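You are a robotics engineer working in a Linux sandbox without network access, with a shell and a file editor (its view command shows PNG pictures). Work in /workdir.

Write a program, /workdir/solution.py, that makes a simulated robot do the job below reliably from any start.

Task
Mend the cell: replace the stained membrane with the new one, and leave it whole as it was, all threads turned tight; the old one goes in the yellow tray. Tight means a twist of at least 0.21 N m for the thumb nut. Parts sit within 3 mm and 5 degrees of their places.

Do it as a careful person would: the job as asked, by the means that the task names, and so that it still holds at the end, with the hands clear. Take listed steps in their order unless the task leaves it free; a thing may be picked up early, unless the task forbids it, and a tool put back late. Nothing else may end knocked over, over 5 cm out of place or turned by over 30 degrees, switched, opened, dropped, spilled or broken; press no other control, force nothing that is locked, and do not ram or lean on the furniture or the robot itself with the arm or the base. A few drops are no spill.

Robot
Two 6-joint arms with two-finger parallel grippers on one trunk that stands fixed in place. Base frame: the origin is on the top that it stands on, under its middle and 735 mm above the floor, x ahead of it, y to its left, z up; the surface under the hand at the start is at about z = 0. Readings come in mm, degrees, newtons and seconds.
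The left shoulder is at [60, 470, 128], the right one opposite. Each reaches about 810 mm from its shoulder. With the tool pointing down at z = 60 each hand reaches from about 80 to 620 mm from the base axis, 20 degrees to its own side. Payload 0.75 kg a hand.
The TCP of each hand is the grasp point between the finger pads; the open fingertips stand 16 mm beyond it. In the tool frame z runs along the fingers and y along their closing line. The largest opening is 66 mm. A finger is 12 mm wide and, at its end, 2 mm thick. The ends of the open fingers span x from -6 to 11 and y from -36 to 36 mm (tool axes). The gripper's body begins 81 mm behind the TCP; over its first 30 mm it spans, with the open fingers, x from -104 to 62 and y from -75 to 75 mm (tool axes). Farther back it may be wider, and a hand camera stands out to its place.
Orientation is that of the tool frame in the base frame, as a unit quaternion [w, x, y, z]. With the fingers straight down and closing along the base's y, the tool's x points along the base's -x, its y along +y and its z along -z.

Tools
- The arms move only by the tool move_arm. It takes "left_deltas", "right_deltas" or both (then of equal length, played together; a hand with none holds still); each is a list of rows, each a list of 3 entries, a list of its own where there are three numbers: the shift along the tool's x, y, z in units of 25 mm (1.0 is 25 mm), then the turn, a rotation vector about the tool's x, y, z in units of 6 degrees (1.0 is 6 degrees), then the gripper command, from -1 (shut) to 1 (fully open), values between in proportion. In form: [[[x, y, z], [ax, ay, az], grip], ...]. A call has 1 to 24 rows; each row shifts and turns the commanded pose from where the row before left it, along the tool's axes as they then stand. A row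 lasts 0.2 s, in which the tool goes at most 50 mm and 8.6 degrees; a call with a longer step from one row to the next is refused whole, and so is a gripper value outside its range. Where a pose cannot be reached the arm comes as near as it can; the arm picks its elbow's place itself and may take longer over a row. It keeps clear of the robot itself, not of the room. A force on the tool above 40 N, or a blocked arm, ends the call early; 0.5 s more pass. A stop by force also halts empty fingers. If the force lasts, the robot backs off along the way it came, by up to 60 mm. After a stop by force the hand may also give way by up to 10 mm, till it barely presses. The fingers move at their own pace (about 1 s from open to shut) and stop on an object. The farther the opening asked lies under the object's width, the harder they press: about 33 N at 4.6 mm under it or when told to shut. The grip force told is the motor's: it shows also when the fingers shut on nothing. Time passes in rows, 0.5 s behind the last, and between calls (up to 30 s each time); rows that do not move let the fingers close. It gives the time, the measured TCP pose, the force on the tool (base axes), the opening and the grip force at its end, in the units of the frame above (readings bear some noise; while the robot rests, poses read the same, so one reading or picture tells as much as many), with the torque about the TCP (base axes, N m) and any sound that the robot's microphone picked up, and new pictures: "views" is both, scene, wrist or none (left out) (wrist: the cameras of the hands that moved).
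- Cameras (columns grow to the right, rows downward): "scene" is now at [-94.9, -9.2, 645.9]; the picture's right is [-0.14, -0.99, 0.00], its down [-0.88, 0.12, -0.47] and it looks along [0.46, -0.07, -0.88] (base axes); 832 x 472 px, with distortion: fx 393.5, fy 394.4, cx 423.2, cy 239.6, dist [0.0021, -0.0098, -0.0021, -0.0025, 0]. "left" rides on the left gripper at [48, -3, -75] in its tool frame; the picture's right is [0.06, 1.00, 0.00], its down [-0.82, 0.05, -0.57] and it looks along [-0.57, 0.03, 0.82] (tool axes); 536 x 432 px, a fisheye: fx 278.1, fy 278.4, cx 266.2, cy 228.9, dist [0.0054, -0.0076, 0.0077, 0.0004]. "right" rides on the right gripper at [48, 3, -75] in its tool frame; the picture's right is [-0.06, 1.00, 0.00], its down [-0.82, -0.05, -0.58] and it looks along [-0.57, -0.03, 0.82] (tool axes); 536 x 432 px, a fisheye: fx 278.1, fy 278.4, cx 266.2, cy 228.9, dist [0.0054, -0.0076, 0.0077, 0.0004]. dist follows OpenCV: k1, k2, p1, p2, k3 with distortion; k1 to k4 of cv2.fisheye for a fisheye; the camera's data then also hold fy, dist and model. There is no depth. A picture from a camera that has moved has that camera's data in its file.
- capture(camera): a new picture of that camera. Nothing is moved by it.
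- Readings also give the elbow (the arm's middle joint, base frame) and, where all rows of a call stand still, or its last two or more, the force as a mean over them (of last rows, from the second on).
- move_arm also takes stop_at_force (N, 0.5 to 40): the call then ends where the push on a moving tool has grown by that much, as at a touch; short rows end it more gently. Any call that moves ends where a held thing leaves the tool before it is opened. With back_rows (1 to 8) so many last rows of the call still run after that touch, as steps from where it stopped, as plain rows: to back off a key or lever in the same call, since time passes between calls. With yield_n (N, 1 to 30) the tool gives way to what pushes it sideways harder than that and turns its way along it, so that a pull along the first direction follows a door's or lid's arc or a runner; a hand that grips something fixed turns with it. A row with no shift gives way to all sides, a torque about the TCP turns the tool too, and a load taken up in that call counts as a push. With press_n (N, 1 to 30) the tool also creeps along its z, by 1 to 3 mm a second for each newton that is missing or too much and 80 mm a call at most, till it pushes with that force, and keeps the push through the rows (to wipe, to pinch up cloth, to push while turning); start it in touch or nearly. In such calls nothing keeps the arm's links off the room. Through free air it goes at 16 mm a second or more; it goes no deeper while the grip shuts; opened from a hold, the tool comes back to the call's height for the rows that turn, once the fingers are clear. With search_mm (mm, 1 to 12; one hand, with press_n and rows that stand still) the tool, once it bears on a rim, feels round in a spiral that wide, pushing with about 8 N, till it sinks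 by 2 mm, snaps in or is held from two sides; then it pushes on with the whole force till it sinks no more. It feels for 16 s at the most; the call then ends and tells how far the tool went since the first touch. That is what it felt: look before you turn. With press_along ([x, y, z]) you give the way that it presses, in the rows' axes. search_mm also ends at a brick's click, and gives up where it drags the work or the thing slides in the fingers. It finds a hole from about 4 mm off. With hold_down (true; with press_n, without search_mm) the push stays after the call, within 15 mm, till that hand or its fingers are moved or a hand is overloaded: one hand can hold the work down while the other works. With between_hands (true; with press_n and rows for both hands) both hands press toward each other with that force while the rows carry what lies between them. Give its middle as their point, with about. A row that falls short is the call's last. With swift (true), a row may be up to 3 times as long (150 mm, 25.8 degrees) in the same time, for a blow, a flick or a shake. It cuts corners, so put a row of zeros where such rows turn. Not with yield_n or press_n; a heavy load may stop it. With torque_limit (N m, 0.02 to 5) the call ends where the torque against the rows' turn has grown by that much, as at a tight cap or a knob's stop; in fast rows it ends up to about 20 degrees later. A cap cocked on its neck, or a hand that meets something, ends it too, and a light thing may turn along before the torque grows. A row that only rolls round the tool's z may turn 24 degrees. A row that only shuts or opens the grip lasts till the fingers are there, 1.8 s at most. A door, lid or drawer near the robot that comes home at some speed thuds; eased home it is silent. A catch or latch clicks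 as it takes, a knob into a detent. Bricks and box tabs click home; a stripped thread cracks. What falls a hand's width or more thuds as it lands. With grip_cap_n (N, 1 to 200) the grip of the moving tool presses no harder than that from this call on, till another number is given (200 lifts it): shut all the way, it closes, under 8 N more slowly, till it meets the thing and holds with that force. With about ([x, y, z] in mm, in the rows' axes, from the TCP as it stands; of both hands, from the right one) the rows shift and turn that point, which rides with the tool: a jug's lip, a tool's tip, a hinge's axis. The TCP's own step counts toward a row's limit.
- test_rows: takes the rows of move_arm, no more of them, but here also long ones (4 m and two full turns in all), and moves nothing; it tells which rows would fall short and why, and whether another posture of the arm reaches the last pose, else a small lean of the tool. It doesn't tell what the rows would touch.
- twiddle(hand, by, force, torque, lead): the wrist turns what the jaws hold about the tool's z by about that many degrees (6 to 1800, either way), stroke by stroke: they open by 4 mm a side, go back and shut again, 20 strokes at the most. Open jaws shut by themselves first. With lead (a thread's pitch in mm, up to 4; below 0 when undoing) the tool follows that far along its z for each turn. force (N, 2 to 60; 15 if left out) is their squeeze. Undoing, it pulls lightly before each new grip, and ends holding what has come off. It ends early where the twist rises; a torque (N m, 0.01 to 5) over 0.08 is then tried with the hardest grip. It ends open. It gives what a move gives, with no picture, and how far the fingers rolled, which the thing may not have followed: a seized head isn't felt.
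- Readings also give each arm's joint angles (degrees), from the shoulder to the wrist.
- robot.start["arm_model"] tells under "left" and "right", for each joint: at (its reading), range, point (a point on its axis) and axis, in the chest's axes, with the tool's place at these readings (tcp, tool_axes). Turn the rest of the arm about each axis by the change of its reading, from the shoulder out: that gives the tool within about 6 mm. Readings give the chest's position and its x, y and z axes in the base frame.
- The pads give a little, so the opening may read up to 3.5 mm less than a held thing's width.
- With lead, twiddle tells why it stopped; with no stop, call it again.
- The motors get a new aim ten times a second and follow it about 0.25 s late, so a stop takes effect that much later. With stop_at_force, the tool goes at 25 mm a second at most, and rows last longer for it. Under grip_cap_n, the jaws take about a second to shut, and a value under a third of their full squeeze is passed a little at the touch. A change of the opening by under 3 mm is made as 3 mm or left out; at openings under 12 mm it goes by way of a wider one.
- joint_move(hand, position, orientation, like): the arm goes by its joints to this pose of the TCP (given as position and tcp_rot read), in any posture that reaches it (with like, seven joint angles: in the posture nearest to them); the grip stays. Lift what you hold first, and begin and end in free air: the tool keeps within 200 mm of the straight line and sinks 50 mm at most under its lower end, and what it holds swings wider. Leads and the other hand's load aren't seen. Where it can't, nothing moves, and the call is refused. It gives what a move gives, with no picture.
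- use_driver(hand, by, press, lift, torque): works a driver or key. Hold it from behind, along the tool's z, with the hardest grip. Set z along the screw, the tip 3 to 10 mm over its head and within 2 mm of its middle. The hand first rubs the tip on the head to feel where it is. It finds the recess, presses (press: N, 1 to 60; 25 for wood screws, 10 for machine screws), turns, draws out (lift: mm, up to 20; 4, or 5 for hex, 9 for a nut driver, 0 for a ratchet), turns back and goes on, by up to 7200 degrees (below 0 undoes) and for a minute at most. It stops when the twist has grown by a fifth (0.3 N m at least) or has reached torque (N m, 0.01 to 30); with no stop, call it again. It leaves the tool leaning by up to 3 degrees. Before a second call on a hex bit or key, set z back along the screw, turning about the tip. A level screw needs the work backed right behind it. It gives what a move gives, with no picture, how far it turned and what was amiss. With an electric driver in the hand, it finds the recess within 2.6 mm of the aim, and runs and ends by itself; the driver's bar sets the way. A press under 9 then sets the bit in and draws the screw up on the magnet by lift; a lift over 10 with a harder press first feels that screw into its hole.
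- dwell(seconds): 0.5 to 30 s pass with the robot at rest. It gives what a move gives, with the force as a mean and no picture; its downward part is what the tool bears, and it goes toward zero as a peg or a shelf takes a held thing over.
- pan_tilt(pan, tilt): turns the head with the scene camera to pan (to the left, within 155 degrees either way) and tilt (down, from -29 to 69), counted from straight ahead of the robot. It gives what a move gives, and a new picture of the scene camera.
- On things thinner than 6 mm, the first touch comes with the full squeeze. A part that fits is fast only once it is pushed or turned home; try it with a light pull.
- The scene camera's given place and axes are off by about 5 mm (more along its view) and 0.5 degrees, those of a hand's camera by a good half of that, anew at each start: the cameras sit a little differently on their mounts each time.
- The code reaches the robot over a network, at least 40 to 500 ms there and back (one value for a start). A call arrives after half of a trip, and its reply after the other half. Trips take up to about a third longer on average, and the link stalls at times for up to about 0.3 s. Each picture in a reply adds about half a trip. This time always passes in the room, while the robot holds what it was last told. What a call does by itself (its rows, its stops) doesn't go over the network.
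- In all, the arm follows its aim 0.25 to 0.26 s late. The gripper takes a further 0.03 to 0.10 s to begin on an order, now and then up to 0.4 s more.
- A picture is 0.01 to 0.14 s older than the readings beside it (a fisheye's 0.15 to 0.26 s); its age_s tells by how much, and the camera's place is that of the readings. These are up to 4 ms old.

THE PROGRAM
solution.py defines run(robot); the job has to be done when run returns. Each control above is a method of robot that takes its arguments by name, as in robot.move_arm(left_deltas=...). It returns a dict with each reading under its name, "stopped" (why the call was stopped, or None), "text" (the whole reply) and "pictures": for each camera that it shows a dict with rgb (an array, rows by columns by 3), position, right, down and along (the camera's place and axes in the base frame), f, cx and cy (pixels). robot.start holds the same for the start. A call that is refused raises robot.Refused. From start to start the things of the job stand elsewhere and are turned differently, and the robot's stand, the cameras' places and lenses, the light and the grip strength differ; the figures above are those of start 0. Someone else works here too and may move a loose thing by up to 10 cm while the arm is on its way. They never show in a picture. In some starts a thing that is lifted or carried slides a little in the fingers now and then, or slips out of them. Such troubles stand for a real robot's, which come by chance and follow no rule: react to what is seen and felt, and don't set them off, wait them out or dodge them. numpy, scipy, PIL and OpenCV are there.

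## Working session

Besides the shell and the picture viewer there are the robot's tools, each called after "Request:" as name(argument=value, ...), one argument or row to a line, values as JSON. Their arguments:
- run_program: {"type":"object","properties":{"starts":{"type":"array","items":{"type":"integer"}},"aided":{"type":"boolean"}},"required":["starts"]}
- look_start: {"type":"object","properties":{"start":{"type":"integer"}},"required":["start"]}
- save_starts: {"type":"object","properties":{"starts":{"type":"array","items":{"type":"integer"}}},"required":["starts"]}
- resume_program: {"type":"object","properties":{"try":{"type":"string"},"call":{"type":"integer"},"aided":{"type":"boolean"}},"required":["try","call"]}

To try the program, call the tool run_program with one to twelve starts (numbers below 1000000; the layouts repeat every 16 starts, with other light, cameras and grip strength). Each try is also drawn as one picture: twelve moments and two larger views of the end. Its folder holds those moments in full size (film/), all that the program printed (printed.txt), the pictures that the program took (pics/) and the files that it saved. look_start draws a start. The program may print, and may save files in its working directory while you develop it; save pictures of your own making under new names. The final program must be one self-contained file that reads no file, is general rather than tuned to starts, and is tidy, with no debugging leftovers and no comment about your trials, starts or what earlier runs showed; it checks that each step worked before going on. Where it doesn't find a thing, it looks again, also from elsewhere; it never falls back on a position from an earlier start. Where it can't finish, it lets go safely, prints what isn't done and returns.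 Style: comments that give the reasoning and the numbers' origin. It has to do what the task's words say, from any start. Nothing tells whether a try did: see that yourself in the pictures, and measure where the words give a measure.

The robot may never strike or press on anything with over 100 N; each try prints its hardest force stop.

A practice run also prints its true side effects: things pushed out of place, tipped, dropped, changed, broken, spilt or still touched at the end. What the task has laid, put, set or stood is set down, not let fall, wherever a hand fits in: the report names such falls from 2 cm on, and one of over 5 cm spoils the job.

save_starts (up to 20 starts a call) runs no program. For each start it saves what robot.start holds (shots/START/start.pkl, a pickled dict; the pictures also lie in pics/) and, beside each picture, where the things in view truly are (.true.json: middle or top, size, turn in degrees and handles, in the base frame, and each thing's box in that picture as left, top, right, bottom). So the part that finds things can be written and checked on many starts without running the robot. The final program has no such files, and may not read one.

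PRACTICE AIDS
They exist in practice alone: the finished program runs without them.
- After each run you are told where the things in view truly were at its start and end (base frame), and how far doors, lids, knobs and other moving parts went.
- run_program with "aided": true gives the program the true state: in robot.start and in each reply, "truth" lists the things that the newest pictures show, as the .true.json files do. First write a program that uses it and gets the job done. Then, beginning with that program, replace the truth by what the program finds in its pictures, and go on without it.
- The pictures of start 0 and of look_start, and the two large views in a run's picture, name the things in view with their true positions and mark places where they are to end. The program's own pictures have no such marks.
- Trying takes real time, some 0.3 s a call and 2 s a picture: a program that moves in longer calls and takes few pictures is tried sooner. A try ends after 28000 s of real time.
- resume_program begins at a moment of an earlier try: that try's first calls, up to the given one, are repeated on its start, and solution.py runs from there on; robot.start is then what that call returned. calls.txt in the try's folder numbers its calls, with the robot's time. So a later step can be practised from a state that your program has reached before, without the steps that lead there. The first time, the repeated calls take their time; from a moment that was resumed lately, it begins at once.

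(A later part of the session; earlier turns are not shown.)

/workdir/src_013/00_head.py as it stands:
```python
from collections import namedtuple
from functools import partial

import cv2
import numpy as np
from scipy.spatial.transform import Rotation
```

```bash
cd /workdir; cat src/00_head.py src/10_geom.py src/40_arm.py
```

```text
from collections import namedtuple
from contextlib import suppress
from functools import partial

import cv2
import numpy as np
from scipy.spatial.transform import Rotation


# ---------------------------------------------------------------- geometry

def pose(R=None, p=(0, 0, 0)):
    T = np.eye(4)
    T[:3, 3] = p
    if R is not None:
        T[:3, :3] = R
    return T


def shift(x=0.0, y=0.0, z=0.0):
    return pose(None, (x, y, z))


def inv(T):
    return pose(T[:3, :3].T, -T[:3, :3].T @ T[:3, 3])


def app(T, P):
    return np.asarray(P, float) @ T[:3, :3].T + T[:3, 3]


def rot(v):
    return Rotation.from_rotvec(v).as_matrix()


def rotvec(R):
    return Rotation.from_matrix(R[:3, :3]).as_rotvec()


def turn(axis, degrees):
    return pose(rot(np.eye(3)['xyz'.index(axis)] * np.radians(degrees)))


def flat(x, y, z, yaw):
    """A level pose."""
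    return shift(x, y, z) @ turn('z', yaw)


def yaw_of(T):
    return np.degrees(np.arctan2(T[1, 0], T[0, 0]))


def levelled(T, z):
    return flat(T[0, 3], T[1, 3], z, yaw_of(T))


def like(T, other):
    """T, or T turned half round, whichever points more like the other; the things look the same both ways."""
    return T if T[:3, 0] @ other[:3, 0] >= 0 else T @ turn('z', 180)


def tilt_of(T):
    return np.degrees(np.arccos(np.clip(T[2, 2], -1, 1)))


def wrap(angle, period=360):
    return (angle + period / 2) % period - period / 2


def nudge(T, x):
    """T after a small shift x[:3] and turn x[3:] in its own axes."""
    return T @ pose(rot(x[3:]), x[:3])


def gap(A, B):
    """The nudge that takes A to B."""
    D = inv(A) @ B
    return np.r_[D[:3, 3], rotvec(D)]


def spread(xy, z, tilt, yaw):
    """Standard deviations of a pose, from mm and degrees."""
    return np.r_[xy, xy, z, np.radians([tilt, tilt, yaw])]


def orthonormal(R):
    u, _, vt = np.linalg.svd(np.asarray(R, float))
    return u @ vt


DOWN = turn('x', 180)  # takes a level frame to a tool that points down


# ---------------------------------------------------------------- arms

JOINTS = [0, 1, 3, 4, 5, 6]  # the third of the seven listed joints is a dummy
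TIP = 15.5                   # the fingertips' ends beyond the TCP
TIP_X = 3.0                  # their middle along the tool's x (they span -1 to 7)
REACH = 560                  # from the shoulder, with the tool upright and the elbow still well bent
FRICTION = np.radians([0.4, 0.9, -0.9, 0.4, 0.4, 0.5])  # each joint sticks within this of its aim


def finger_points(opening, side):
    """Tool-frame ends of a fingertip's three outline edges (end, back, belly), as its camera sees them."""
    P = np.array([[7.14, -0.18, 15.4], [-1.11, -0.24, 15.27], [8.76, 1.96, 14.75],
                  [11.54, 7.37, 1.43], [-14.79, 3.54, -22.44]])
    P[:, 1] = side * (P[:, 1] + opening / 2)
    return P


def finger_shape(opening):
    shape = Shape()
    for side in (-1, 1):
        a, b, c, d, e = finger_points(opening, side)
        shape.line(0.85 * a + 0.15 * b, 0.15 * a + 0.85 * b, 0.9)
        shape.line(0.85 * c + 0.15 * d, d, 1.5)
        shape.line(0.95 * b + 0.05 * e, e, 4.5)
    return shape


class Trouble(Exception):
    """A step did not work."""


class Chain:
    """An arm's kinematics, from the arm_model of the start."""

    def __init__(self, model, chest):
        self.q0 = np.radians(model['at'])[JOINTS]
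        self.limits = np.radians(model['range'])[JOINTS]
        self.axes = np.array(model['axis'], float)[JOINTS]
        self.axes /= np.linalg.norm(self.axes, axis=1)[:, None]
        self.points = app(chest, model['point'])[JOINTS]
        self.axes = self.axes @ chest[:3, :3].T
        self.T0 = chest @ pose(orthonormal(np.array(model['tool_axes']).T), model['tcp'])

    def forward(self, q):
        """The tool's pose, its Jacobian and the joints' places."""
        M, axes, points = np.eye(4), [], []
        for R, axis, point in zip(rot(self.axes * (q - self.q0)[:, None]), self.axes, self.points):
            axes.append(M[:3, :3] @ axis)
            points.append(app(M, point))
            M = M @ pose(R, point - R @ point)
        T, axes, points = M @ self.T0, np.array(axes), np.array(points)
        return T, np.vstack([np.cross(axes, T[:3, 3] - points).T, axes.T]), points

    def inverse(self, T, q):
        for _ in range(40):
            F, J, _ = self.forward(q)
            error = np.r_[T[:3, 3] - F[:3, 3], rotvec(T[:3, :3] @ F[:3, :3].T)]
            step = np.linalg.lstsq(J, error, rcond=1e-6)[0]
            q = q + step * min(1, 0.4 / (np.abs(step).max() + 1e-12))
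            if np.abs(step).max() < 1e-5:
                break
        return q


class Calibration:
    """A Kalman filter over what the readings leave out, and over the cell's place.

    For each arm: 6 joint zeros, the sag of shoulder and elbow, a shift of the whole arm and a
    turn of the camera on its mount. Then the cell's x, y and yaw.
    """
    PER_ARM = 14

    def __init__(self):
        arm = np.r_[np.radians([1.5, 2.5, 2.5, 3, 3, 2, 1, 1.5]), 3, 3, 3, np.radians([0.25] * 3)]
        self.x = np.zeros(2 * self.PER_ARM + 3)
        self.cov = np.diag(np.r_[arm, arm, 8, 8, 1.5] ** 2)

    def cell(self, x=None):
        cx, cy, yaw = (self.x if x is None else x)[-3:]
        return flat(cx, cy, 0, yaw)

    def jacobian(self, predict):
        C = predict(self.x)
        return C, np.stack([gap(C, predict(self.x + e * 1e-5)) * 1e5 for e in np.eye(len(self.x))], 1)

    def update(self, J, prior, change, posterior):
        """Takes in that a pose with this Jacobian and prior covariance was found to differ by change."""
        gain = self.cov @ J.T @ np.linalg.inv(prior)
        self.x = self.x + gain @ change
        self.cov = self.cov - gain @ (prior - posterior) @ gain.T


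class Arm:
    """One arm, moved in true base coordinates."""
    MOST_TRIM = spread(6, 14, 2, 2)

    def __init__(self, robot, side, calibration):
        self.robot, self.side, self.cal = robot, side, calibration
        self.sign = 1 if side == 'left' else -1
        self.own = slice(0, Calibration.PER_ARM) if side == 'left' else slice(Calibration.PER_ARM, -3)
        start = robot.start
        self.chain = Chain(start['arm_model'][side], pose(np.array(start['chest axes']).T, start['chest position']))
        self.shoulder = self.chain.points[1]
        self.read(start)
        self.command = self.reading
        self.grip = 1.0
        self.mounted = False
        self.held, self.hold = None, None  # the thing in the fingers, and its pose in the tool's frame
        self.trim = np.array([0, 0, 3.0, 0, 0, 0])  # added to each aim, against the sag
        self.mount = inv(self.reading) @ View(start['pictures'][side]).T
        # The readings' error about the TCP is some millimetres only, which ties the joint zeros together.
        _, J = self.cal.jacobian(self.where)
        prior = J[:3] @ self.cal.cov @ J[:3].T
        self.cal.update(J[:3], prior, np.zeros(3), np.linalg.inv(np.linalg.inv(prior) + np.eye(3) / 6 ** 2))

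    def read(self, reply):
        w, x, y, z = reply[self.side + '_tcp_rot']
        self.reply = reply
        self.reading = pose(Rotation.from_quat([x, y, z, w]).as_matrix(), reply[self.side + '_position'])
        self.q = self.chain.inverse(self.reading, np.radians(reply[self.side + '_joint angles'])[JOINTS])
        self.opening = reply[self.side + '_opening']
        self.force = np.array(reply[self.side + '_ft_force'])
        self.moment = np.array(reply[self.side + '_moment'])
        return reply

    # ---- between readings and the true pose

    def true_pose(self, q, x):
        x = x[self.own]
        reach = np.linalg.norm((self.chain.forward(q)[2] - self.shoulder)[:, :2], axis=1)
        sag = np.array([0, x[6] * reach[4] / 500, x[7] * (reach[4] - reach[2]) / 300, 0, 0, 0])
        return shift(*x[8:11]) @ self.chain.forward(q + x[:6] + sag)[0]

    def where(self, x=None):
        return self.true_pose(self.q, self.cal.x if x is None else x)

    def camera(self, x=None):
        """The camera's pose in the tool's frame; the turn is about the fingertips, which are seen."""
        x = (self.cal.x if x is None else x)[self.own]
        return shift(z=TIP) @ pose(rot(x[11:14])) @ shift(z=-TIP) @ self.mount

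    def aim(self, T):
        """The command that brings the tool to the true pose T."""
        T = pose(rot(self.trim[3:]) @ T[:3, :3], T[:3, 3] + self.trim[:3])
        goal = self.chain.inverse(T, self.q)
        q = goal
        for _ in range(3):
            q = q + goal - self.chain.inverse(self.true_pose(q, self.cal.x), goal)
        return self.chain.forward(q)[0]

    def distance(self, T):
        return np.linalg.norm(T[:2, 3] - self.shoulder[:2])

    def facing(self, T):
        """T, or T turned half round: whichever has its x, the camera's side, towards this arm."""
        way = (self.shoulder[:2] - T[:2, 3]) / self.distance(T) + [0, self.sign]
        return T if T[:2, 0] @ way >= 0 else T @ turn('z', 180)

    def links(self):
        """Corners of boxes round the upper arm, the forearm and the hand with its load."""
        joints = self.chain.forward(self.q)[2]
        cube = block(90, 90, -45, 45)
        hand = app(self.where(), np.vstack([block(210, 160, -200, -60), block(150, 80, 0, 30)]))
        return [np.vstack([joints[a] + cube, joints[b] + cube]) for a, b in ((1, 2), (2, 4))] + [hand]

    def held_pose(self):
        return self.where() @ self.hold

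    def placing(self, T):
        """The tool's pose that has the held thing at T."""
        return T @ inv(self.hold)

    # ---- motion

    def play(self, poses, **options):
        """Commands these poses, one a row. Returns why it stopped, or None."""
        for first in range(0, len(poses), 24):
            rows = []
            for T in poses[first:first + 24]:
                step = gap(self.command, T)
                rows.append([list(step[:3] / 25), list(np.degrees(step[3:]) / 6), self.grip])
                self.command = T
            stopped = self.read(self.robot.move_arm(**{self.side + '_deltas': rows}, **options))['stopped']
            if stopped:
                self.command = self.reading
                if 'torque' not in stopped:
                    raise Trouble(stopped)
                return stopped

    @staticmethod
    def between(A, B, step):
        d = gap(A, B)
        n = int(np.ceil(max(1e-6, np.linalg.norm(d[:3]) / step, np.degrees(np.linalg.norm(d[3:])) / 7)))
        return [nudge(A, d * (k + 1) / n) for k in range(n)]

    def past_friction(self, goal, before):
        """The command that makes each joint that comes from before stop at the goal, not short of it."""
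        q = self.chain.inverse(goal, self.q)
        way = q - self.chain.inverse(before, self.q)
        return self.chain.forward(q + 0.85 * np.abs(FRICTION) * np.clip(way / np.radians(0.6), -1, 1))[0]

    def go(self, *stations, step=30, rest=0):
        """Straight through these true poses."""
        poses, before = [self.command], self.reading
        for T in stations:
            goal = self.aim(T)
            poses += self.between(poses[-1], self.past_friction(goal, before @ self.sag()), step)
            before = goal @ inv(self.sag())
        self.play(poses[1:] + poses[-1:] * rest)

    def sag(self):
        """From the pose as read to the command that would hold it there, in the tool's frame."""
        return inv(self.reading) @ pose(rot(self.trim[3:]) @ self.reading[:3, :3], self.reading[:3, 3] + self.trim[:3])

    def roll_at(self):
        """The last joint's angle about the tool's z."""
        return np.degrees(self.q[5]) * np.sign(self.chain.axes[5] @ self.chain.T0[:3, 2])

    def roll(self, degrees, step=23, rise=0.0, rest=0, **options):
        """Rolls the wrist; above 0 is clockwise from above."""
        n = max(1, int(np.ceil(abs(degrees) / step)))
        poses = [shift(z=rise * k / n) @ self.command @ turn('z', degrees * k / n) for k in range(1, n + 1)]
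        return self.play(poses + poses[-1:] * rest, **options)

    def roll_to(self, angle, **options):
        return self.roll(angle - self.roll_at(), **options)

    def rise(self, mm):
        """Moves the command straight up. Returns how far the tool has followed."""
        z = self.where()[2, 3]
        self.play(self.between(self.command, shift(z=mm) @ self.command, 10))
        return self.where()[2, 3] - z

    def wiggle(self, centre, size):
        """A dying swing of the aim, which leaves each joint in the middle of its friction."""
        q = self.chain.inverse(centre, self.q)
        swings = np.linspace(size, 0.7, 9) * (-1.0) ** np.arange(9)
        return [self.chain.forward(q + a * FRICTION)[0] for a in np.r_[swings, -0.35, 0]]

    def error(self, T):
        """The shift and turn, in base axes, from where the tool is to T."""
        now = self.where()
        return np.r_[T[:3, 3] - now[:3, 3], rotvec(T[:3, :3] @ now[:3, :3].T)]

    def settle(self, T, across=1.0, along=1.5, tries=6):
        """Goes to T and corrects until the readings agree, sideways and in height. Tells whether they do."""
        for k in range(tries):
            self.shake_to(T)
            error = self.error(T)
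            # A turn counts by what it comes to at a plate's holes.
            if np.hypot(*error[:2]) + STUD_U * abs(error[5]) < across and abs(error[2]) < along:
                return True
            self.correct(error * (0.9 if k == 0 else 0.55))
        return False

    def correct(self, error):
        self.trim = np.clip(self.trim + error, -self.MOST_TRIM, self.MOST_TRIM)

    def shake_to(self, T, size=1.4):
        """Goes to T once, as near as what the tool touches lets it."""
        goal = self.aim(T)
        self.play(self.between(self.command, goal, 10) + self.wiggle(goal, size))

    def set_jaws(self, opening):
        """For the moves to come."""
        self.grip = float(np.clip(opening / 33 - 1, -1, 1))

    def jaws(self, opening):
        self.set_jaws(opening)
        self.play([self.command] * 2)

    def grips(self, thing):
        return -3.5 < self.opening - thing.width < 0.6  # the pads give by up to 3.5 mm

    # ---- sight

    def eye(self):
        return self.where() @ self.camera()

    def picture(self):
        view = View(self.robot.capture(camera=self.side)['pictures'][self.side])
        rows, cols = np.indices((view.h, view.w))
        view.blind = np.hypot(cols - view.c[0], rows - view.c[1]) > 285  # the fisheye's rim
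        for side in (-1, 1):
            a, b, c, d, e = finger_points(self.opening, side)
            outline = [a, c, c + 2 * (d - c), [14, side * 120, -20], [-20, side * 120, -70], b + 2.2 * (e - b), b]
            view.blind |= view.cover(app(inv(self.camera()), outline))
        return view

    def find_mount(self):
        """Places the camera by the fingertips in its picture."""
        view = View(self.robot.capture(camera=self.side)['pictures'][self.side])
        found = fit(view, finger_shape(self.opening), inv(self.mount), np.diag(spread(3, 3, 0.25, 0.25) ** 2))
        if found.quality > 0.7:
            self.mount = inv(found.C)
        return found.quality > 0.7

    def look(self, view, shape, T, doubt, near=None, least=0.4):
        """The true pose of a thing believed at T, or None. T may be a function of the filter's state."""
        place = T if callable(T) else lambda x: T
        C0, J = self.cal.jacobian(lambda x: inv(self.where(x) @ self.camera(x)) @ place(x))
        # What the filter's model leaves over is about 0.3 mm and 0.1 degrees.
        prior = J @ self.cal.cov @ J.T + np.diag(doubt ** 2 + spread(0.3, 0.3, 0.1, 0.1) ** 2)
        start = C0 if np.diag(prior)[:3].max() < 0.7 ** 2 else None
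        if near is not None:
            start = search(view, shape, inv(self.eye()) @ near, np.diag(spread(1.5, 3, 2, 1) ** 2))
        found = fit(view, shape, C0, prior, start)
        change = gap(C0, found.C)
        if found.quality < least or found.count < 10 or change @ np.linalg.solve(prior, change) > 40:
            return None
        self.cal.update(J, prior, change, found.cov)
        return self.eye() @ found.C
```

```bash
cd /workdir; cat src/20_vision.py src/30_things.py src/35_table.py
```

```text
# ---------------------------------------------------------------- pictures

class View:
    """A picture with its lens model; T is the camera's pose as read."""

    def __init__(self, pic):
        self.rgb = np.asarray(pic['rgb'])
        self.h, self.w = self.rgb.shape[:2]
        self.T = pose(orthonormal(np.array([pic['right'], pic['down'], pic['along']]).T), pic['position'])
        self.f = np.array([pic['f'], pic.get('fy', pic['f'])])
        self.c = np.array([pic['cx'], pic['cy']])
        self.k = np.r_[pic.get('dist', []), np.zeros(5)]
        self.fisheye = pic.get('model') == 'fisheye'
        self.img = cv2.GaussianBlur(self.rgb.astype(np.float32), (0, 0), 0.7)
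        self.blind = np.zeros((self.h, self.w), bool)  # pixels that hide the things looked for
        self.maps = {}

    def _stretch(self, angle):
        k, a = self.k, angle * angle
        return 1 + a * (k[0] + a * (k[1] + a * (k[2] + a * k[3])))

    def px(self, P):
        """Pixels of points in the camera's frame."""
        P, k = np.asarray(P, float), self.k
        if self.fisheye:
            r = np.hypot(P[..., 0], P[..., 1]) + 1e-9
            angle = np.arctan2(r, P[..., 2])
            return P[..., :2] * (angle * self._stretch(angle) / r)[..., None] * self.f + self.c
        depth = np.maximum(P[..., 2], 1e-3)
        x, y = np.clip(P[..., 0] / depth, -2, 2), np.clip(P[..., 1] / depth, -2, 2)
        r2 = x * x + y * y
        g = 1 + r2 * (k[0] + r2 * (k[1] + r2 * k[4]))
        return np.stack([x * g + 2 * k[2] * x * y + k[3] * (r2 + 2 * x * x),
                         y * g + k[2] * (r2 + 2 * y * y) + 2 * k[3] * x * y], -1) * self.f + self.c

    def ray(self, uv):
        """Directions of pixels in the camera's frame."""
        m = (np.asarray(uv, float) - self.c) / self.f
        if self.fisheye:
            r = np.hypot(m[..., 0], m[..., 1]) + 1e-9
            angle = r
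            for _ in range(5):
                angle = r / self._stretch(angle)
            return np.concatenate([m * (np.sin(angle) / r)[..., None], np.cos(angle)[..., None]], -1)
        d = np.concatenate([m, np.ones_like(m[..., :1])], -1)
        for _ in range(5):
            d[..., :2] += m - (self.px(d) - self.c) / self.f
        return d

    def sample(self, uv):
        """Colours at subpixel places."""
        m = uv.reshape(len(uv), -1, 2).astype(np.float32)
        out = cv2.remap(self.img, m[..., 0], m[..., 1], cv2.INTER_LINEAR, borderMode=cv2.BORDER_REPLICATE)
        return out.reshape(uv.shape[:-1] + (3,))

    def clear(self, uv):
        """Which places are inside the picture and not hidden; also their row and column."""
        col = np.clip(np.rint(uv[..., 0]), 0, self.w - 1).astype(int)
        row = np.clip(np.rint(uv[..., 1]), 0, self.h - 1).astype(int)
        inside = (col > 1) & (col < self.w - 2) & (row > 1) & (row < self.h - 2)
        return inside & ~self.blind[row, col], row, col

    def cover(self, P, margin=3):
        """Mask of the outline P (camera frame), grown by margin pixels."""
        t = np.linspace(0, 1, 10, endpoint=False)[:, None, None]
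        outline = (P + t * (np.roll(P, -1, 0) - P)).transpose(1, 0, 2).reshape(-1, 3)
        mask = np.zeros((self.h, self.w), np.uint8)
        points = np.rint(self.px(outline)).astype(np.int32)
        cv2.fillPoly(mask, [points], 1)
        cv2.polylines(mask, [points], True, 1, 2 * margin + 1)
        return mask > 0

    def edges(self, slack):
        if slack not in self.maps:
            self.maps[slack] = edge_maps(self.img, slack)
        return self.maps[slack]

    def tone(self, colours):
        """Colours freed of the camera's cast; the bare table, which fills most of a picture, is white."""
        some = self.img[::4, ::4].reshape(-1, 3)
        white = np.median(some[some.min(1) >= np.percentile(some.min(1), 65)], 0)
        return tone_of(colours / white)

    def plan(self, camera, z, x, y):
        """The plane at height z as seen from straight above, rows along x and columns along y (2 mm each)."""
        X, Y = np.meshgrid(np.repeat(x, 2) + np.tile([-0.5, 0.5], len(x)),
                           np.repeat(y, 2) + np.tile([-0.5, 0.5], len(y)), indexing='ij')
        P = app(inv(camera), np.stack([X, Y, np.full_like(X, z)], -1))
        uv = self.px(P)
        seen = self.clear(uv)[0] & (P[..., 2] > 0)
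        return cv2.resize(self.sample(uv), (len(y), len(x)), interpolation=cv2.INTER_AREA), seen[::2, ::2]


def tone_of(rgb):
    """Redness, blueness and (counting for less, as shade changes it) lightness of colours; white is 0."""
    r, g, b = np.moveaxis(np.log((np.asarray(rgb) + 0.1) / 1.1), -1, 0)
    return np.stack([r - g, b - g, 0.2 * g], -1)


def edge_maps(img, slack):
    """For 12 directions: how well each pixel lies within slack pixels of such an edge."""
    g = np.log(img + 25)
    gx, gy = cv2.Sobel(g, cv2.CV_32F, 1, 0) / 8, cv2.Sobel(g, cv2.CV_32F, 0, 1) / 8
    xx, xy, yy = (cv2.GaussianBlur((a * b).mean(2), (0, 0), 0.8) for a, b in ((gx, gx), (gx, gy), (gy, gy)))
    energy, angle = np.hypot(xx - yy, 2 * xy), 0.5 * np.arctan2(2 * xy, xx - yy)
    # Saturates at 2 % a pixel, so that a faint white edge counts like a black one.
    strength = energy / (energy + 0.02 ** 2)
    disc = cv2.getStructuringElement(cv2.MORPH_ELLIPSE, (2 * slack + 1,) * 2)
    maps = []
    for b in range(12):
        c = np.cos(angle - np.float32(b * np.pi / 12))
        for _ in range(4):
            c *= c
        maps.append(cv2.GaussianBlur(cv2.dilate(strength * c, disc), (0, 0), 0.6 * slack + 0.3))
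    return np.array(maps)


def direction_bins(across, down):
    """Which of the edge maps belongs to an edge that runs this way in a picture."""
    return np.rint(np.arctan2(down, across) / np.pi * 12 + 6).astype(int) % 12


class Shape:
    """Points along a thing's edges, and the boxes and upright cylinders that hide them."""

    def __init__(self):
        self.P, self.D = np.zeros((0, 3)), np.zeros((0, 3))
        self.boxes, self.cylinders = [], []

    def _add(self, P, D):
        self.P, self.D = np.vstack([self.P, P]), np.vstack([self.D, np.broadcast_to(D, P.shape)])

    def line(self, a, b, step=6.0):
        a, b = np.array(a, float), np.array(b, float)
        length = np.linalg.norm(b - a)
        n = max(1, int(length / step))
        self._add(a + (np.arange(n)[:, None] + 0.5) / n * (b - a), (b - a) / length)

    def ring(self, u, radius, z, n=14):
        a = np.arange(n) * 2 * np.pi / n
        self._add(np.stack([u + radius * np.cos(a), radius * np.sin(a), z + 0 * a], 1),
                  np.stack([-np.sin(a), np.cos(a), 0 * a], 1))

    def rectangle(self, length, width, z, u=0.0, step=6.0):
        corners = corners_of(length, width, z) + [u, 0, 0]
        for i in range(4):
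            self.line(corners[i - 1], corners[i], step)

    def box(self, length, width, z0, z1, u=0.0):
        self.boxes.append(np.array([[u - length / 2, -width / 2, z0], [u + length / 2, width / 2, z1]]))

    def cylinder(self, u, radius, z0, z1):
        self.cylinders.append((np.array([u, 0.0]), radius, z0, z1))

    def visible(self, C):
        """Edge points and their directions that a camera sees; C is the thing's pose in its frame."""
        eye, P, D = inv(C)[:3, 3], [self.P], [self.D]
        for centre, radius, z0, z1 in self.cylinders:  # their flanks depend on the viewpoint
            e = eye[:2] - centre
            if np.hypot(*e) > 2 * radius:
                z = np.arange(z0 + 2, z1 - 1, 4.0)
                for a in np.arctan2(e[1], e[0]) + np.array([-1, 1]) * np.arccos(radius / np.hypot(*e)):
                    P.append(np.c_[np.tile(centre + radius * np.array([np.cos(a), np.sin(a)]), (len(z), 1)), z])
                    D.append(np.tile([0, 0, 1.0], (len(z), 1)))
        P, D = np.vstack(P), np.vstack(D)
        d = eye - P
        d[np.abs(d) < 1e-9] = 1e-9
        hidden = np.zeros(len(P), bool)
        skin = 0.05  # a solid does not hide its own surface
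        for low, high in self.boxes:
            a, b = (low + skin - P) / d, (high - skin - P) / d
            hidden |= np.maximum(np.minimum(a, b).max(1), 0) < np.minimum(np.maximum(a, b).min(1), 1)
        for centre, radius, z0, z1 in self.cylinders:
            a, b = (z0 + skin - P[:, 2]) / d[:, 2], (z1 - skin - P[:, 2]) / d[:, 2]
            t0, t1 = np.maximum(np.minimum(a, b), 0), np.minimum(np.maximum(a, b), 1)
            t = np.clip(((centre - P[:, :2]) * d[:, :2]).sum(1) / (d[:, :2] ** 2).sum(1), t0, np.maximum(t0, t1))
            hidden |= (t0 < t1) & (np.linalg.norm(P[:, :2] + t[:, None] * d[:, :2] - centre, axis=1) < radius - skin)
        return P[~hidden], D[~hidden]


def corners_of(length, width, z):
    return np.array([[a * length / 2, b * width / 2, z] for a, b in ((1, 1), (-1, 1), (-1, -1), (1, -1))])


def search(view, shape, C, cov, n=3000):
    """Of poses drawn about C, the one whose edges lie best on the picture's; ever finer."""
    rng = np.random.default_rng(0)
    root = np.linalg.cholesky(cov)
    best = [C]
    for slack, scale in ((4, 1.2), (2, 0.3), (1, 0.1)):
        maps, found = view.edges(slack), []
        for B in best:
            P, D = shape.visible(B)
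            x = rng.normal(size=(n // len(best), 6)) @ root.T * scale
            x[0] = 0
            Rs, ts = B[:3, :3] @ rot(x[:, 3:]), app(B, x[:, :3])
            ok, row, col = view.clear(view.px(P @ Rs.transpose(0, 2, 1) + ts[:, None]))
            t = view.px(app(B, P + D)) - view.px(app(B, P))
            score = np.where(ok, maps[direction_bins(*t.T), row, col], 0.3).mean(1)
            found += [(score[k], pose(Rs[k], ts[k])) for k in np.argsort(-score)[:6]]
        best = [T for _, T in sorted(found, key=lambda f: -f[0])[:6]]
    return best[0]


def edge_offsets(view, shape, C, sigma):
    """For each visible edge point: its normal, the offset along it to the likeliest edge, a weight."""
    P, D = shape.visible(C)
    uv = view.px(app(C, P))
    t = view.px(app(C, P + D)) - uv
    length = np.linalg.norm(t, axis=1)
    ok = view.clear(uv)[0] & (length > 0.15)
    P, uv, t = P[ok], uv[ok], t[ok] / length[ok, None]
    normal = np.stack([-t[:, 1], t[:, 0]], 1)
    if not len(P):
        return P, normal, np.zeros(0), np.zeros(0)
    reach = np.ceil(2.5 * sigma + 2)
    s = np.arange(-reach, reach + 0.1, 0.5)
    across = uv[:, None] + s[:, None] * normal[:, None]
    profile = view.sample(across[:, :, None] + np.arange(-2, 3)[:, None] * t[:, None, None]).mean(2)
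    g = np.linalg.norm(profile[:, 2:] - profile[:, :-2], axis=2) / np.sqrt(3) * view.clear(across[:, 1:-1])[0]
    before, here, after = g[:, :-2], g[:, 1:-1], g[:, 2:]
    peak = (here >= before) & (here > after) & (before > 0) & (after > 0)
    offset = peak * (s[2:-2] + 0.25 * (before - after) / np.minimum(before - 2 * here + after, -1e-6))
    # Three grey levels a pixel is about where an edge rises out of the grain.
    weight = peak * here ** 2 / (here ** 2 + 3.0 ** 2) * np.exp(-0.5 * (offset / sigma) ** 2)
    pick = np.arange(len(P)), weight.argmax(1)
    return P, normal, offset[pick], weight[pick]


Fit = namedtuple('Fit', 'C cov quality count')


def fit(view, shape, C0, cov, start=None):
    """The pose that lays the shape's edges on the picture's, given the prior C0, cov."""
    C = search(view, shape, C0, cov) if start is None else start
    prior = np.linalg.inv(cov)
    for sigma in (3, 2, 1.5, 1, 1, 0.8, 0.8):
        P, normal, offset, weight = edge_offsets(view, shape, C, sigma)
        uv = view.px(app(C, P))
        J = np.stack([((view.px(app(nudge(C, e * 1e-4), P)) - uv) * normal).sum(1) * 1e4 for e in np.eye(6)], 1)
        info = J.T @ (J * weight[:, None]) / sigma ** 2 + prior
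        C = nudge(C, np.linalg.solve(info, J.T @ (weight * offset) / sigma ** 2 - prior @ gap(C0, C)))
    return Fit(C, np.linalg.inv(info), weight.mean() if len(P) else 0.0, len(P))


# ---------------------------------------------------------------- the things

# Sizes in mm, as measured in pictures from the hand cameras. A thing's frame lies in the middle of
# its underside, with x along its length.
LENGTH = 132                    # of each plate
STUD_U = 52                     # the studs, and each plate's holes, from the middle
STUD_TOP = 95.5
LEDGE = 83                      # where a stud's thread ends and its wider shank begins
SEAT = 42                       # the lowest plate lies at this height
NUT_HEAD = 7                    # a nut's knurled head begins this far above its foot
NUT_R = 14.2                    # over the knurl
GRIP_U = 3                      # a plate held here has its near hole straight under the camera
BLACK = (0.25, 0.25, 0.25)


class Thing:
    """Something to be found by its edges and by its colour (RGB, with the table as 1)."""

    def __init__(self, name, length, width, height, colour):
        self.name, self.length, self.width, self.height = name, length, width, height
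        self.tone = tone_of(colour)
        self.shape = Shape()
        self.paint = None       # points on the top that have the colour
        self.marks = []         # (u, radius) of the rings on the top that no chance match has
        self.round = length == width
        self.T = None           # where it was last seen or put
        self.flat = True        # whether it lies flat on something of known height

    def likeness(self, tones):
        # A strong colour varies more with the light than a pale one.
        sigma = 0.06 + 0.25 * np.linalg.norm(self.tone)
        return np.exp(-0.5 * ((tones - self.tone) ** 2).sum(-1) / sigma ** 2)

    def match(self, view, C):
        """From 0 to 1: whether the picture has the thing's colour and marks where C puts them."""
        uv = view.px(app(C, self.paint))
        ok = view.clear(uv)[0]
        if not ok.any():
            return 0.0
        evidence = [1.0]
        for u, radius in self.marks:
            ring = Shape()
            ring.ring(u, radius, self.height)
            weight = edge_offsets(view, ring, C, 1.0)[3]
            evidence.append(weight.mean() if len(weight) > 4 else 0.5)
        return self.likeness(view.tone(view.sample(uv)))[ok].mean() * np.sqrt(min(evidence))

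    def hides(self, view, C):
        """The pixels that it covers; a plate's near hole leaves some free."""
        hidden, hole = np.zeros_like(view.blind), np.full_like(view.blind, not self.round)
        for z in (0, self.height / 2, self.height):
            rim = Shape()
            rim.ring(STUD_U, 4.6, z)
            hole &= view.cover(app(C, rim.P), 0)
            hidden |= view.cover(app(C, corners_of(self.length, self.width, z)))
        return hidden & ~hole

    def corners(self):
        return block(self.length, self.width, 0, self.height)


def block(length, width, z0, z1):
    return np.vstack([corners_of(length, width, z) for z in (z0, z1)])


def grid(us, vs, z):
    return np.array([[u, v, z] for u in us for v in vs], float)


def plate(name, width, height, colour, window=None):
    thing = Thing(name, LENGTH, width, height, colour)
    thing.window, thing.marks = window, [(-STUD_U, 5), (STUD_U, 5)]
    thing.shape.box(LENGTH, width, 0, height)
    for z in (0, height):
        thing.shape.rectangle(LENGTH, width, z)
    for u in (-STUD_U, STUD_U):
        thing.shape.ring(u, 5, height)
    if window:
        thing.shape.rectangle(*window, height)
    thing.paint = grid((-60, -49, 49, 60), (-17, -10, 10, 17), height)
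    if not window:
        thing.paint = np.vstack([thing.paint, grid((-30, -10, 10, 30), (-17, 0, 17), height)])
    return thing


def add_nut(shape, u, z):
    shape.ring(u, 4.6, z + 17, 12)  # the bore
    shape.ring(u, NUT_R, z + 16.5, 24)
    shape.ring(u, NUT_R, z + NUT_HEAD, 24)
    shape.cylinder(u, NUT_R, z + NUT_HEAD, z + 16.5)


def nut(name, u):
    thing = Thing(name, 28, 28, 17, BLACK)
    thing.u = u  # its stud's place along the cell
    add_nut(thing.shape, 0, 0)
    thing.paint, thing.marks = grid((-7, 7), (-7, 7), 17), [(0, NUT_R)]
    return thing


def tray():
    thing = Thing('yellow tray', 190, 110, 28, (1.0, 0.83, 0.2))
    thing.shape.rectangle(189, 109, 28)
    thing.paint = grid((-80, -40, 0, 40, 80), (-40, 40), 28)
    return thing


def cell_shape(plates, nuts):
    """The cell with these plates on it, from the bottom up, and nuts at these places along it."""
    shape = Shape()
    for length, width, top in ((159, 68.5, 28.3), (205, 23, 5.5)):  # the base, and its tabs for the bolts
        shape.rectangle(length, width, top)
        shape.box(length, width, 0, top)
    shape.box(LENGTH, 44, 0, SEAT)
    if not plates:
        shape.rectangle(LENGTH, 44, SEAT)
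        shape.rectangle(76, 32, SEAT)  # the grey support under the membrane
    z = SEAT
    for thing in plates:
        shape.box(LENGTH, thing.width, z, z + thing.height)
        z += thing.height
        shape.rectangle(LENGTH, thing.width, z)
    if plates and plates[-1].window:
        shape.rectangle(*plates[-1].window, z)
    for u in (-STUD_U, STUD_U):
        if u in nuts:
            add_nut(shape, u, z)
        else:
            shape.ring(u, 3.05, STUD_TOP, 20)  # the flat inside the chamfer
            shape.cylinder(u, 4, max(z, LEDGE), STUD_TOP - 1)
    return shape


def whole_cell(plates):
    """The cell as it stands at first; its two black nuts give it away."""
    thing = Thing('cell', 205, 69, SEAT + sum(p.height for p in plates) + 17, BLACK)
    thing.shape = cell_shape(plates, (-STUD_U, STUD_U))
    thing.paint = grid((-STUD_U - 7, -STUD_U + 7, STUD_U - 7, STUD_U + 7), (-7, 7), thing.height)
    thing.marks = [(-STUD_U, NUT_R), (STUD_U, NUT_R)]
    return thing


def sweep(view, camera, thing, z, centre, reach, count=6):
    """The likeliest level poses of a thing that lies at height z within reach of centre, best first."""
    pad = int(thing.length / 4 + thing.width / 8) + 3
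    x, y = (c + 2.0 * np.arange(-reach // 2 - pad, reach // 2 + pad) for c in centre)
    img, seen = view.plan(camera, z + thing.height, x, y)
    seen = cv2.erode(seen.astype(np.uint8), np.ones((5, 5))) > 0
    edges = np.where(seen, edge_maps(img, 1), np.float32(0.2))
    colour = np.where(seen, thing.likeness(view.tone(img)), 0.4).astype(np.float32)

    def mean(layers, P):
        cells = np.rint(P[:, :2] / 2).astype(int) + pad
        return sum(m[r:r + len(x) - 2 * pad, c:c + len(y) - 2 * pad] for m, (r, c) in zip(layers, cells)) / len(P)

    top = thing.shape.P[:, 2] == thing.height
    best, best_yaw = 0, 0
    for yaw in range(0, 1 if thing.round else 180, 3):
        R = turn('z', yaw)
        D = app(R, thing.shape.D[top])
        score = mean([edges[b] for b in direction_bins(D[:, 1], D[:, 0])], app(R, thing.shape.P[top]))
        score *= mean([colour] * len(thing.paint), app(R, thing.paint))
        best, best_yaw = np.maximum(score, best), np.where(score > best, yaw, best_yaw)
    found = []
    for _ in range(count):
        r, c = np.unravel_index(best.argmax(), best.shape)
        found.append(flat(x[r + pad], y[c + pad], z, best_yaw[r, c]))
        best[max(r - 5, 0):r + 6, max(c - 5, 0):c + 6] = 0
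    return found


def spot(view, camera, thing, heights, centre, reach, doubt):
    """Scores and poses of what looks like the thing, best first; doubt is that of the camera's pose."""
    found = []
    for z in heights:
        for T in sweep(view, camera, thing, z, centre, reach):
            C = inv(camera) @ T
            # To a hand's camera the sweep's grain is many pixels, so that takes a search first.
            seen = fit(view, thing.shape, C, np.diag(doubt ** 2), start=None if view.fisheye else C)
            T = camera @ seen.C
            found.append((seen.quality * thing.match(view, seen.C), T, min(heights, key=lambda h: abs(h - T[2, 3]))))
    return sorted(found, key=lambda f: -f[0])


class Table:
    """Where on the table there is room, from pictures of the scene camera."""
    X, Y = np.arange(-40, 470, 2.0), np.arange(-460, 460, 2.0)

    def __init__(self):
        self.strange = np.ones((len(self.X), len(self.Y)), bool)  # neither bare nor a known thing

    def mask(self, outlines):
        mask = np.zeros(self.strange.shape, np.uint8)
        for P in outlines:
            cells = np.rint((P[:, 1::-1] - [self.Y[0], self.X[0]]) / 2).astype(np.int32)
            cv2.fillConvexPoly(mask, cv2.convexHull(cells), 1)
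        return mask

    def update(self, view, camera, things, links):
        """Takes in a picture, but for what the links of the arms hide. Both are given by their corners."""
        img, seen = view.plan(camera, 0, self.X, self.Y)
        # Bare table is near white and has no sharp edges; soft shadows darken it by up to a half.
        busy = ~seen | (edge_maps(img, 0).max(0) > 0.7) | (np.linalg.norm(view.tone(img), axis=-1) > 0.15)
        eye = camera[:3, 3]

        def behind(P):
            return eye + (P - eye) * eye[2] / np.maximum(eye[2] - P[:, 2:], 100)

        known = self.mask([np.vstack([P, behind(P)]) for P in things])
        known = cv2.dilate(known, cv2.getStructuringElement(cv2.MORPH_ELLIPSE, (21, 21)))  # and their shadows
        self.strange = np.where(self.mask(map(behind, links)), self.strange, busy & (known == 0))

    def patches(self):
        """All that is strange, and the patches of it that are large enough to be of any height."""
        _, labels, stats, _ = cv2.connectedComponentsWithStats((~self.strange).astype(np.uint8), connectivity=4)
        closed = labels != 1 + stats[1:, cv2.CC_STAT_AREA].argmax()  # a white thing shows only its outline
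        strange = cv2.morphologyEx(closed.astype(np.uint8), cv2.MORPH_OPEN, np.ones((3, 3)))
        _, labels, stats, _ = cv2.connectedComponentsWithStats(strange)
        # Under 25 by 25 mm it is a shadow's edge or something flat.
        return strange > 0, (strange > 0) & (stats[labels, cv2.CC_STAT_AREA] > 150)

    @staticmethod
    def touches(mask, P):
        """For each place of the origin: whether the outline P would meet the mask."""
        size = int(np.abs(P).max() / 2) + 1
        kernel = np.zeros((2 * size + 1,) * 2, np.float32)
        cv2.fillConvexPoly(kernel, np.rint(P[:, 1::-1] / 2 + size).astype(np.int32), 1)
        return cv2.filter2D(mask.astype(np.float32), -1, kernel, borderType=cv2.BORDER_REPLICATE) > 3

    @staticmethod
    def needs(thing, air):
        """Outlines of a thing and of the fingers, which stand 7 mm off it and are 17 mm thick further up."""
        return [corners_of(length + 2 * air, width + 2 * air, 0)
                for length, width in ((thing.length, thing.width), (24, thing.width + 44))]

    def room(self, thing, arms, near, low, high, kept):
        """The level pose most like near at which these arms can put the thing down and take it up.

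        low and high are outlines of what the gripper's body clears and does not; kept, of other spots.
        """
        strange, large = self.patches()
        tall = large | (self.mask(high) > 0)
        taken = tall | (self.mask(low) > 0)
        X, Y = np.meshgrid(self.X, self.Y, indexing='ij')
        best, least = None, np.inf
        for extra in (0, 20, -20, 40, -40):
            T = near @ turn('z', extra)
            R = turn('z', yaw_of(T))
            cost = np.hypot(X - T[0, 3], Y - T[1, 3]) + 4 * abs(extra)  # counted in mm of way
            for mask, air, price in ((taken, 5, np.inf), (taken, 16, 60), (strange, 5, 100), (self.mask(kept), 0, 500)):
                cost[np.any([self.touches(mask, app(R, P)) for P in self.needs(thing, air)], 0)] += price
            cost[(np.hypot(X, Y) < 115) | (X < 50)] = np.inf  # the arm keeps off the camera's mast
            for arm in arms:
                body = corners_of(104 + 62 + 20, 150 + 20, 0) + [-21 + GRIP_U, 0, 0]  # of the gripper, with some air
                distance = np.hypot(X - arm.shoulder[0], Y - arm.shoulder[1])
                cost[self.touches(tall, app(turn('z', yaw_of(arm.facing(T))), body))] = np.inf
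                cost[(distance > REACH - 15) | (distance < 215)] = np.inf
            if cost.min() < least:
                r, c = np.unravel_index(cost.argmin(), cost.shape)
                best, least = flat(X[r, c], Y[r, c], 0, yaw_of(T)), cost.min()
        return best
```

```bash
cd /workdir; sed -n 306,350p src/50_job.py; ls runs/015_start0 runs/015_start0/film; ls runs/015_start0/pics | tail -40
```

```text
        arm.go(shift(z=35) @ arm.where(), step=10, rest=2)

    def take_from_cell(self, arm, thing):
        arm.set_jaws(thing.width + 14)
        for u, z in ((60, 135), (GRIP_U + 10, 125)):
            self.travel(arm, arm.facing(self.cal.cell()) @ shift(u, 0, z) @ DOWN)
            seen = self.look_at_cell(arm, arm.picture())
        if seen is None:
            raise Trouble('the cell does not look as it should')
        thing.T, thing.flat = self.cal.cell() @ shift(z=self.height() - thing.height), True
        self.shut_on(arm, thing)
        self.stack.remove(thing)
        arm.go(shift(z=CLEAR - thing.T[2, 3]) @ self.grip_pose(arm, thing, thing.T), step=6, rest=2)

    def fetch(self, thing, goal=None):
        """Returns an arm that holds the thing and reaches the goal."""
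        arm = next((arm for arm in self.arms if arm.held is thing), None)
        if arm is None:
            if thing in self.screwed:
                take, source = self.unscrew, self.stud(thing)
            elif thing in self.stack:
                take, source = self.take_from_cell, self.cal.cell()
            else:
                take, source = self.take_from_table, thing.T
            arm = self.arm_for(source, source if goal is None else goal)
            if arm not in self.knows_cell and arm.distance(self.cal.cell()) < REACH:
                self.learn_cell(arm)
            take(arm, thing)
            self.measure(arm)
        if goal is not None and arm is not self.nearest(goal) and (thing.round or arm.distance(goal) >= REACH):
            self.put(arm, self.room('between', thing, self.arms))
            return self.fetch(thing, goal)
        return arm

    def lower(self, arm, T):
        """Lowers the held thing until it rests at about T. A hard push would make it slide."""
        for beyond in (0.5, 2.5, 5, 7):
            arm.shake_to(arm.placing(shift(z=-beyond) @ T))
            if arm.held_pose()[2, 3] < T[2, 3] + 0.5 + 0.4 * beyond:
                return
        raise Trouble('the %s does not come to rest at its place' % arm.held.name)

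    def release(self, arm, T):
        thing = arm.held
        thing.T, thing.flat = levelled(arm.held_pose(), T[2, 3]), True
runs/015_start0:
calls.txt
ck_0.pkl
ck_1.pkl
ck_2.pkl
ck_3.pkl
ck_4.pkl
ck_5.pkl
ck_6.pkl
ck_7.pkl
ck_8.pkl
film
film.png
log.pkl
log.txt
pics
printed.txt
solution.py

runs/015_start0/film:
00_0s.png
01_23s.png
02_64s.png
03_99s.png
04_141s.png
05_198s.png
06_293s.png
07_389s.png
08_516s.png
09_579s.png
10_681s.png
11_788s.png
318_left.json
318_left.png
328_left.json
328_left.png
332_right.json
332_right.png
334_right.json
334_right.png
338_right.json
338_right.png
340_right.json
340_right.png
342_right.json
342_right.png
355_right.json
355_right.png
357_right.json
357_right.png
362_right.json
362_right.png
365_right.json
365_right.png
370_right.json
370_right.png
372_right.json
372_right.png
377_right.json
377_right.png
379_right.json
379_right.png
384_right.json
384_right.png
387_right.json
387_right.png
392_right.json
392_right.png
394_right.json
394_right.png
396_right.json
396_right.png
```

View /workdir/runs/015_start0/film/10_681s.png

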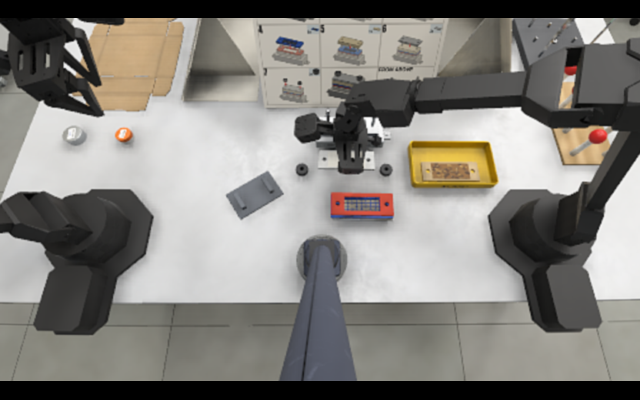

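```bash
cd /workdir; grep -h "PRINT Trouble" runs/01[0-5]_start*/log.txt -H | sed 's/runs\///; s/log.txt://; s/PRINT Trouble while trying to//' | grep -v "015_start0/" | cut -c1-190
```

```text
013_start1/[284 618]  put on the new membrane: the new membrane is not where it was.
013_start1/[286 624]  put on the new membrane: lost the new membrane.
013_start1/[288 626]  put on the new membrane: lost the new membrane.
013_start1/[290 629]  put on the new membrane: lost the new membrane.
013_start1/[292 631]  put on the new membrane: lost the new membrane.
013_start1/[294 633]  put on the new membrane: lost the new membrane.
013_start10/[276 576]  put on the new membrane: there is no room for the new membrane.
013_start10/[279 582]  put on the new membrane: there is no room for the new membrane.
013_start10/[282 585]  put on the new membrane: there is no room for the new membrane.
013_start10/[285 588]  put on the new membrane: there is no room for the new membrane.
013_start10/[288 592]  put on the new membrane: there is no room for the new membrane.
013_start10/[291 595]  put on the new membrane: there is no room for the new membrane.
013_start2/[527 1358]  screw on the first thumb nut: the first thumb nut does not take on its stud.
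013_start2/[564 1462]  screw on the first thumb nut: stopped in row 9 (left hand): the held thing left the tool; the commanded pose is now the measured one.
013_start2/[567 1467]  screw on the first thumb nut: lost the first thumb nut.
013_start2/[569 1470]  screw on the first thumb nut: lost the first thumb nut.
013_start2/[571 1473]  screw on the first thumb nut: lost the first thumb nut.
013_start2/[573 1476]  screw on the first thumb nut: lost the first thumb nut.
013_start3/[243 542]  lay the stained membrane in the tray: there is no room for the stained membrane.
013_start3/[246 547]  lay the stained membrane in the tray: there is no room for the stained membrane.
013_start3/[249 551]  lay the stained membrane in the tray: there is no room for the stained membrane.
013_start3/[252 555]  lay the stained membrane in the tray: there is no room for the stained membrane.
013_start3/[255 559]  lay the stained membrane in the tray: there is no room for the stained membrane.
013_start3/[258 563]  lay the stained membrane in the tray: there is no room for the stained membrane.
013_start4/[313 705]  put on the new membrane: the new membrane is not where it was.
013_start4/[315 710]  put on the new membrane: lost the new membrane.
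013_start4/[317 712]  put on the new membrane: lost the new membrane.
013_start4/[319 715]  put on the new membrane: lost the new membrane.
013_start4/[321 718]  put on the new membrane: lost the new membrane.
013_start4/[323 720]  put on the new membrane: lost the new membrane.
013_start6/[254 498]  lay the stained membrane in the tray: there is no room for the stained membrane.
013_start6/[257 502]  lay the stained membrane in the tray: there is no room for the stained membrane.
013_start6/[260 505]  lay the stained membrane in the tray: there is no room for the stained membrane.
013_start6/[263 508]  lay the stained membrane in the tray: there is no room for the stained membrane.
013_start6/[266 511]  lay the stained membrane in the tray: there is no room for the stained membrane.
013_start6/[507 1039]  screw on the first thumb nut: stopped in row 8 (left hand): the held thing left the tool; the commanded pose is now the measured one.
013_start6/[510 1042]  screw on the first thumb nut: lost the first thumb nut.
013_start6/[512 1045]  screw on the first thumb nut: lost the first thumb nut.
013_start6/[514 1047]  screw on the first thumb nut: lost the first thumb nut.
013_start6/[516 1050]  screw on the first thumb nut: lost the first thumb nut.
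013_start6/[518 1052]  screw on the first thumb nut: lost the first thumb nut.
013_start7/[235 513]  take off the seal frame: stopped in row 8 (left hand): the held thing left the tool; the commanded pose is now the measured one.
013_start7/[238 518]  take off the seal frame: lost the seal frame.
013_start7/[240 521]  take off the seal frame: lost the seal frame.
013_start7/[242 523]  take off the seal frame: lost the seal frame.
013_start7/[244 526]  take off the seal frame: lost the seal frame.
013_start7/[246 529]  take off the seal frame: lost the seal frame.
015_start10/[580 1324]  tighten the first thumb nut: the first thumb nut took a twist of only 0.37 N m.
015_start10/[604 1362]  tighten the first thumb nut: the first thumb nut took a twist of only 0.39 N m.
015_start10/[628 1400]  tighten the first thumb nut: the first thumb nut took a twist of only 0.33 N m.
015_start12/[166 342]  take off the clamp plate: the clamp plate does not come to rest at its place.
015_start12/[612 1408]  tighten the first thumb nut: the first thumb nut took a twist of only 0.39 N m.
015_start13/[227 504]  take off the seal frame: stopped in row 7 (right hand): the held thing left the tool; the commanded pose is now the measured one.
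015_start3/[264 595]  lay the stained membrane in the tray: the stained membrane has been moved.
015_start3/[411 958]  put on the cover block: stopped in row 6 (left hand): the held thing left the tool; the commanded pose is now the measured one.
015_start6/[381 782]  put on the feed spacer: the fingers have missed the feed spacer.
015_start6/[490 1036]  put on the clamp plate: the clamp plate sticks on the studs.
015_start7/[255 553]  lay the stained membrane in the tray: stopped in row 9 (right hand): the held thing left the tool; the commanded pose is now the measured one.
015_start7/[283 635]  lay the stained membrane in the tray: the stained membrane does not come to rest at its place.
```

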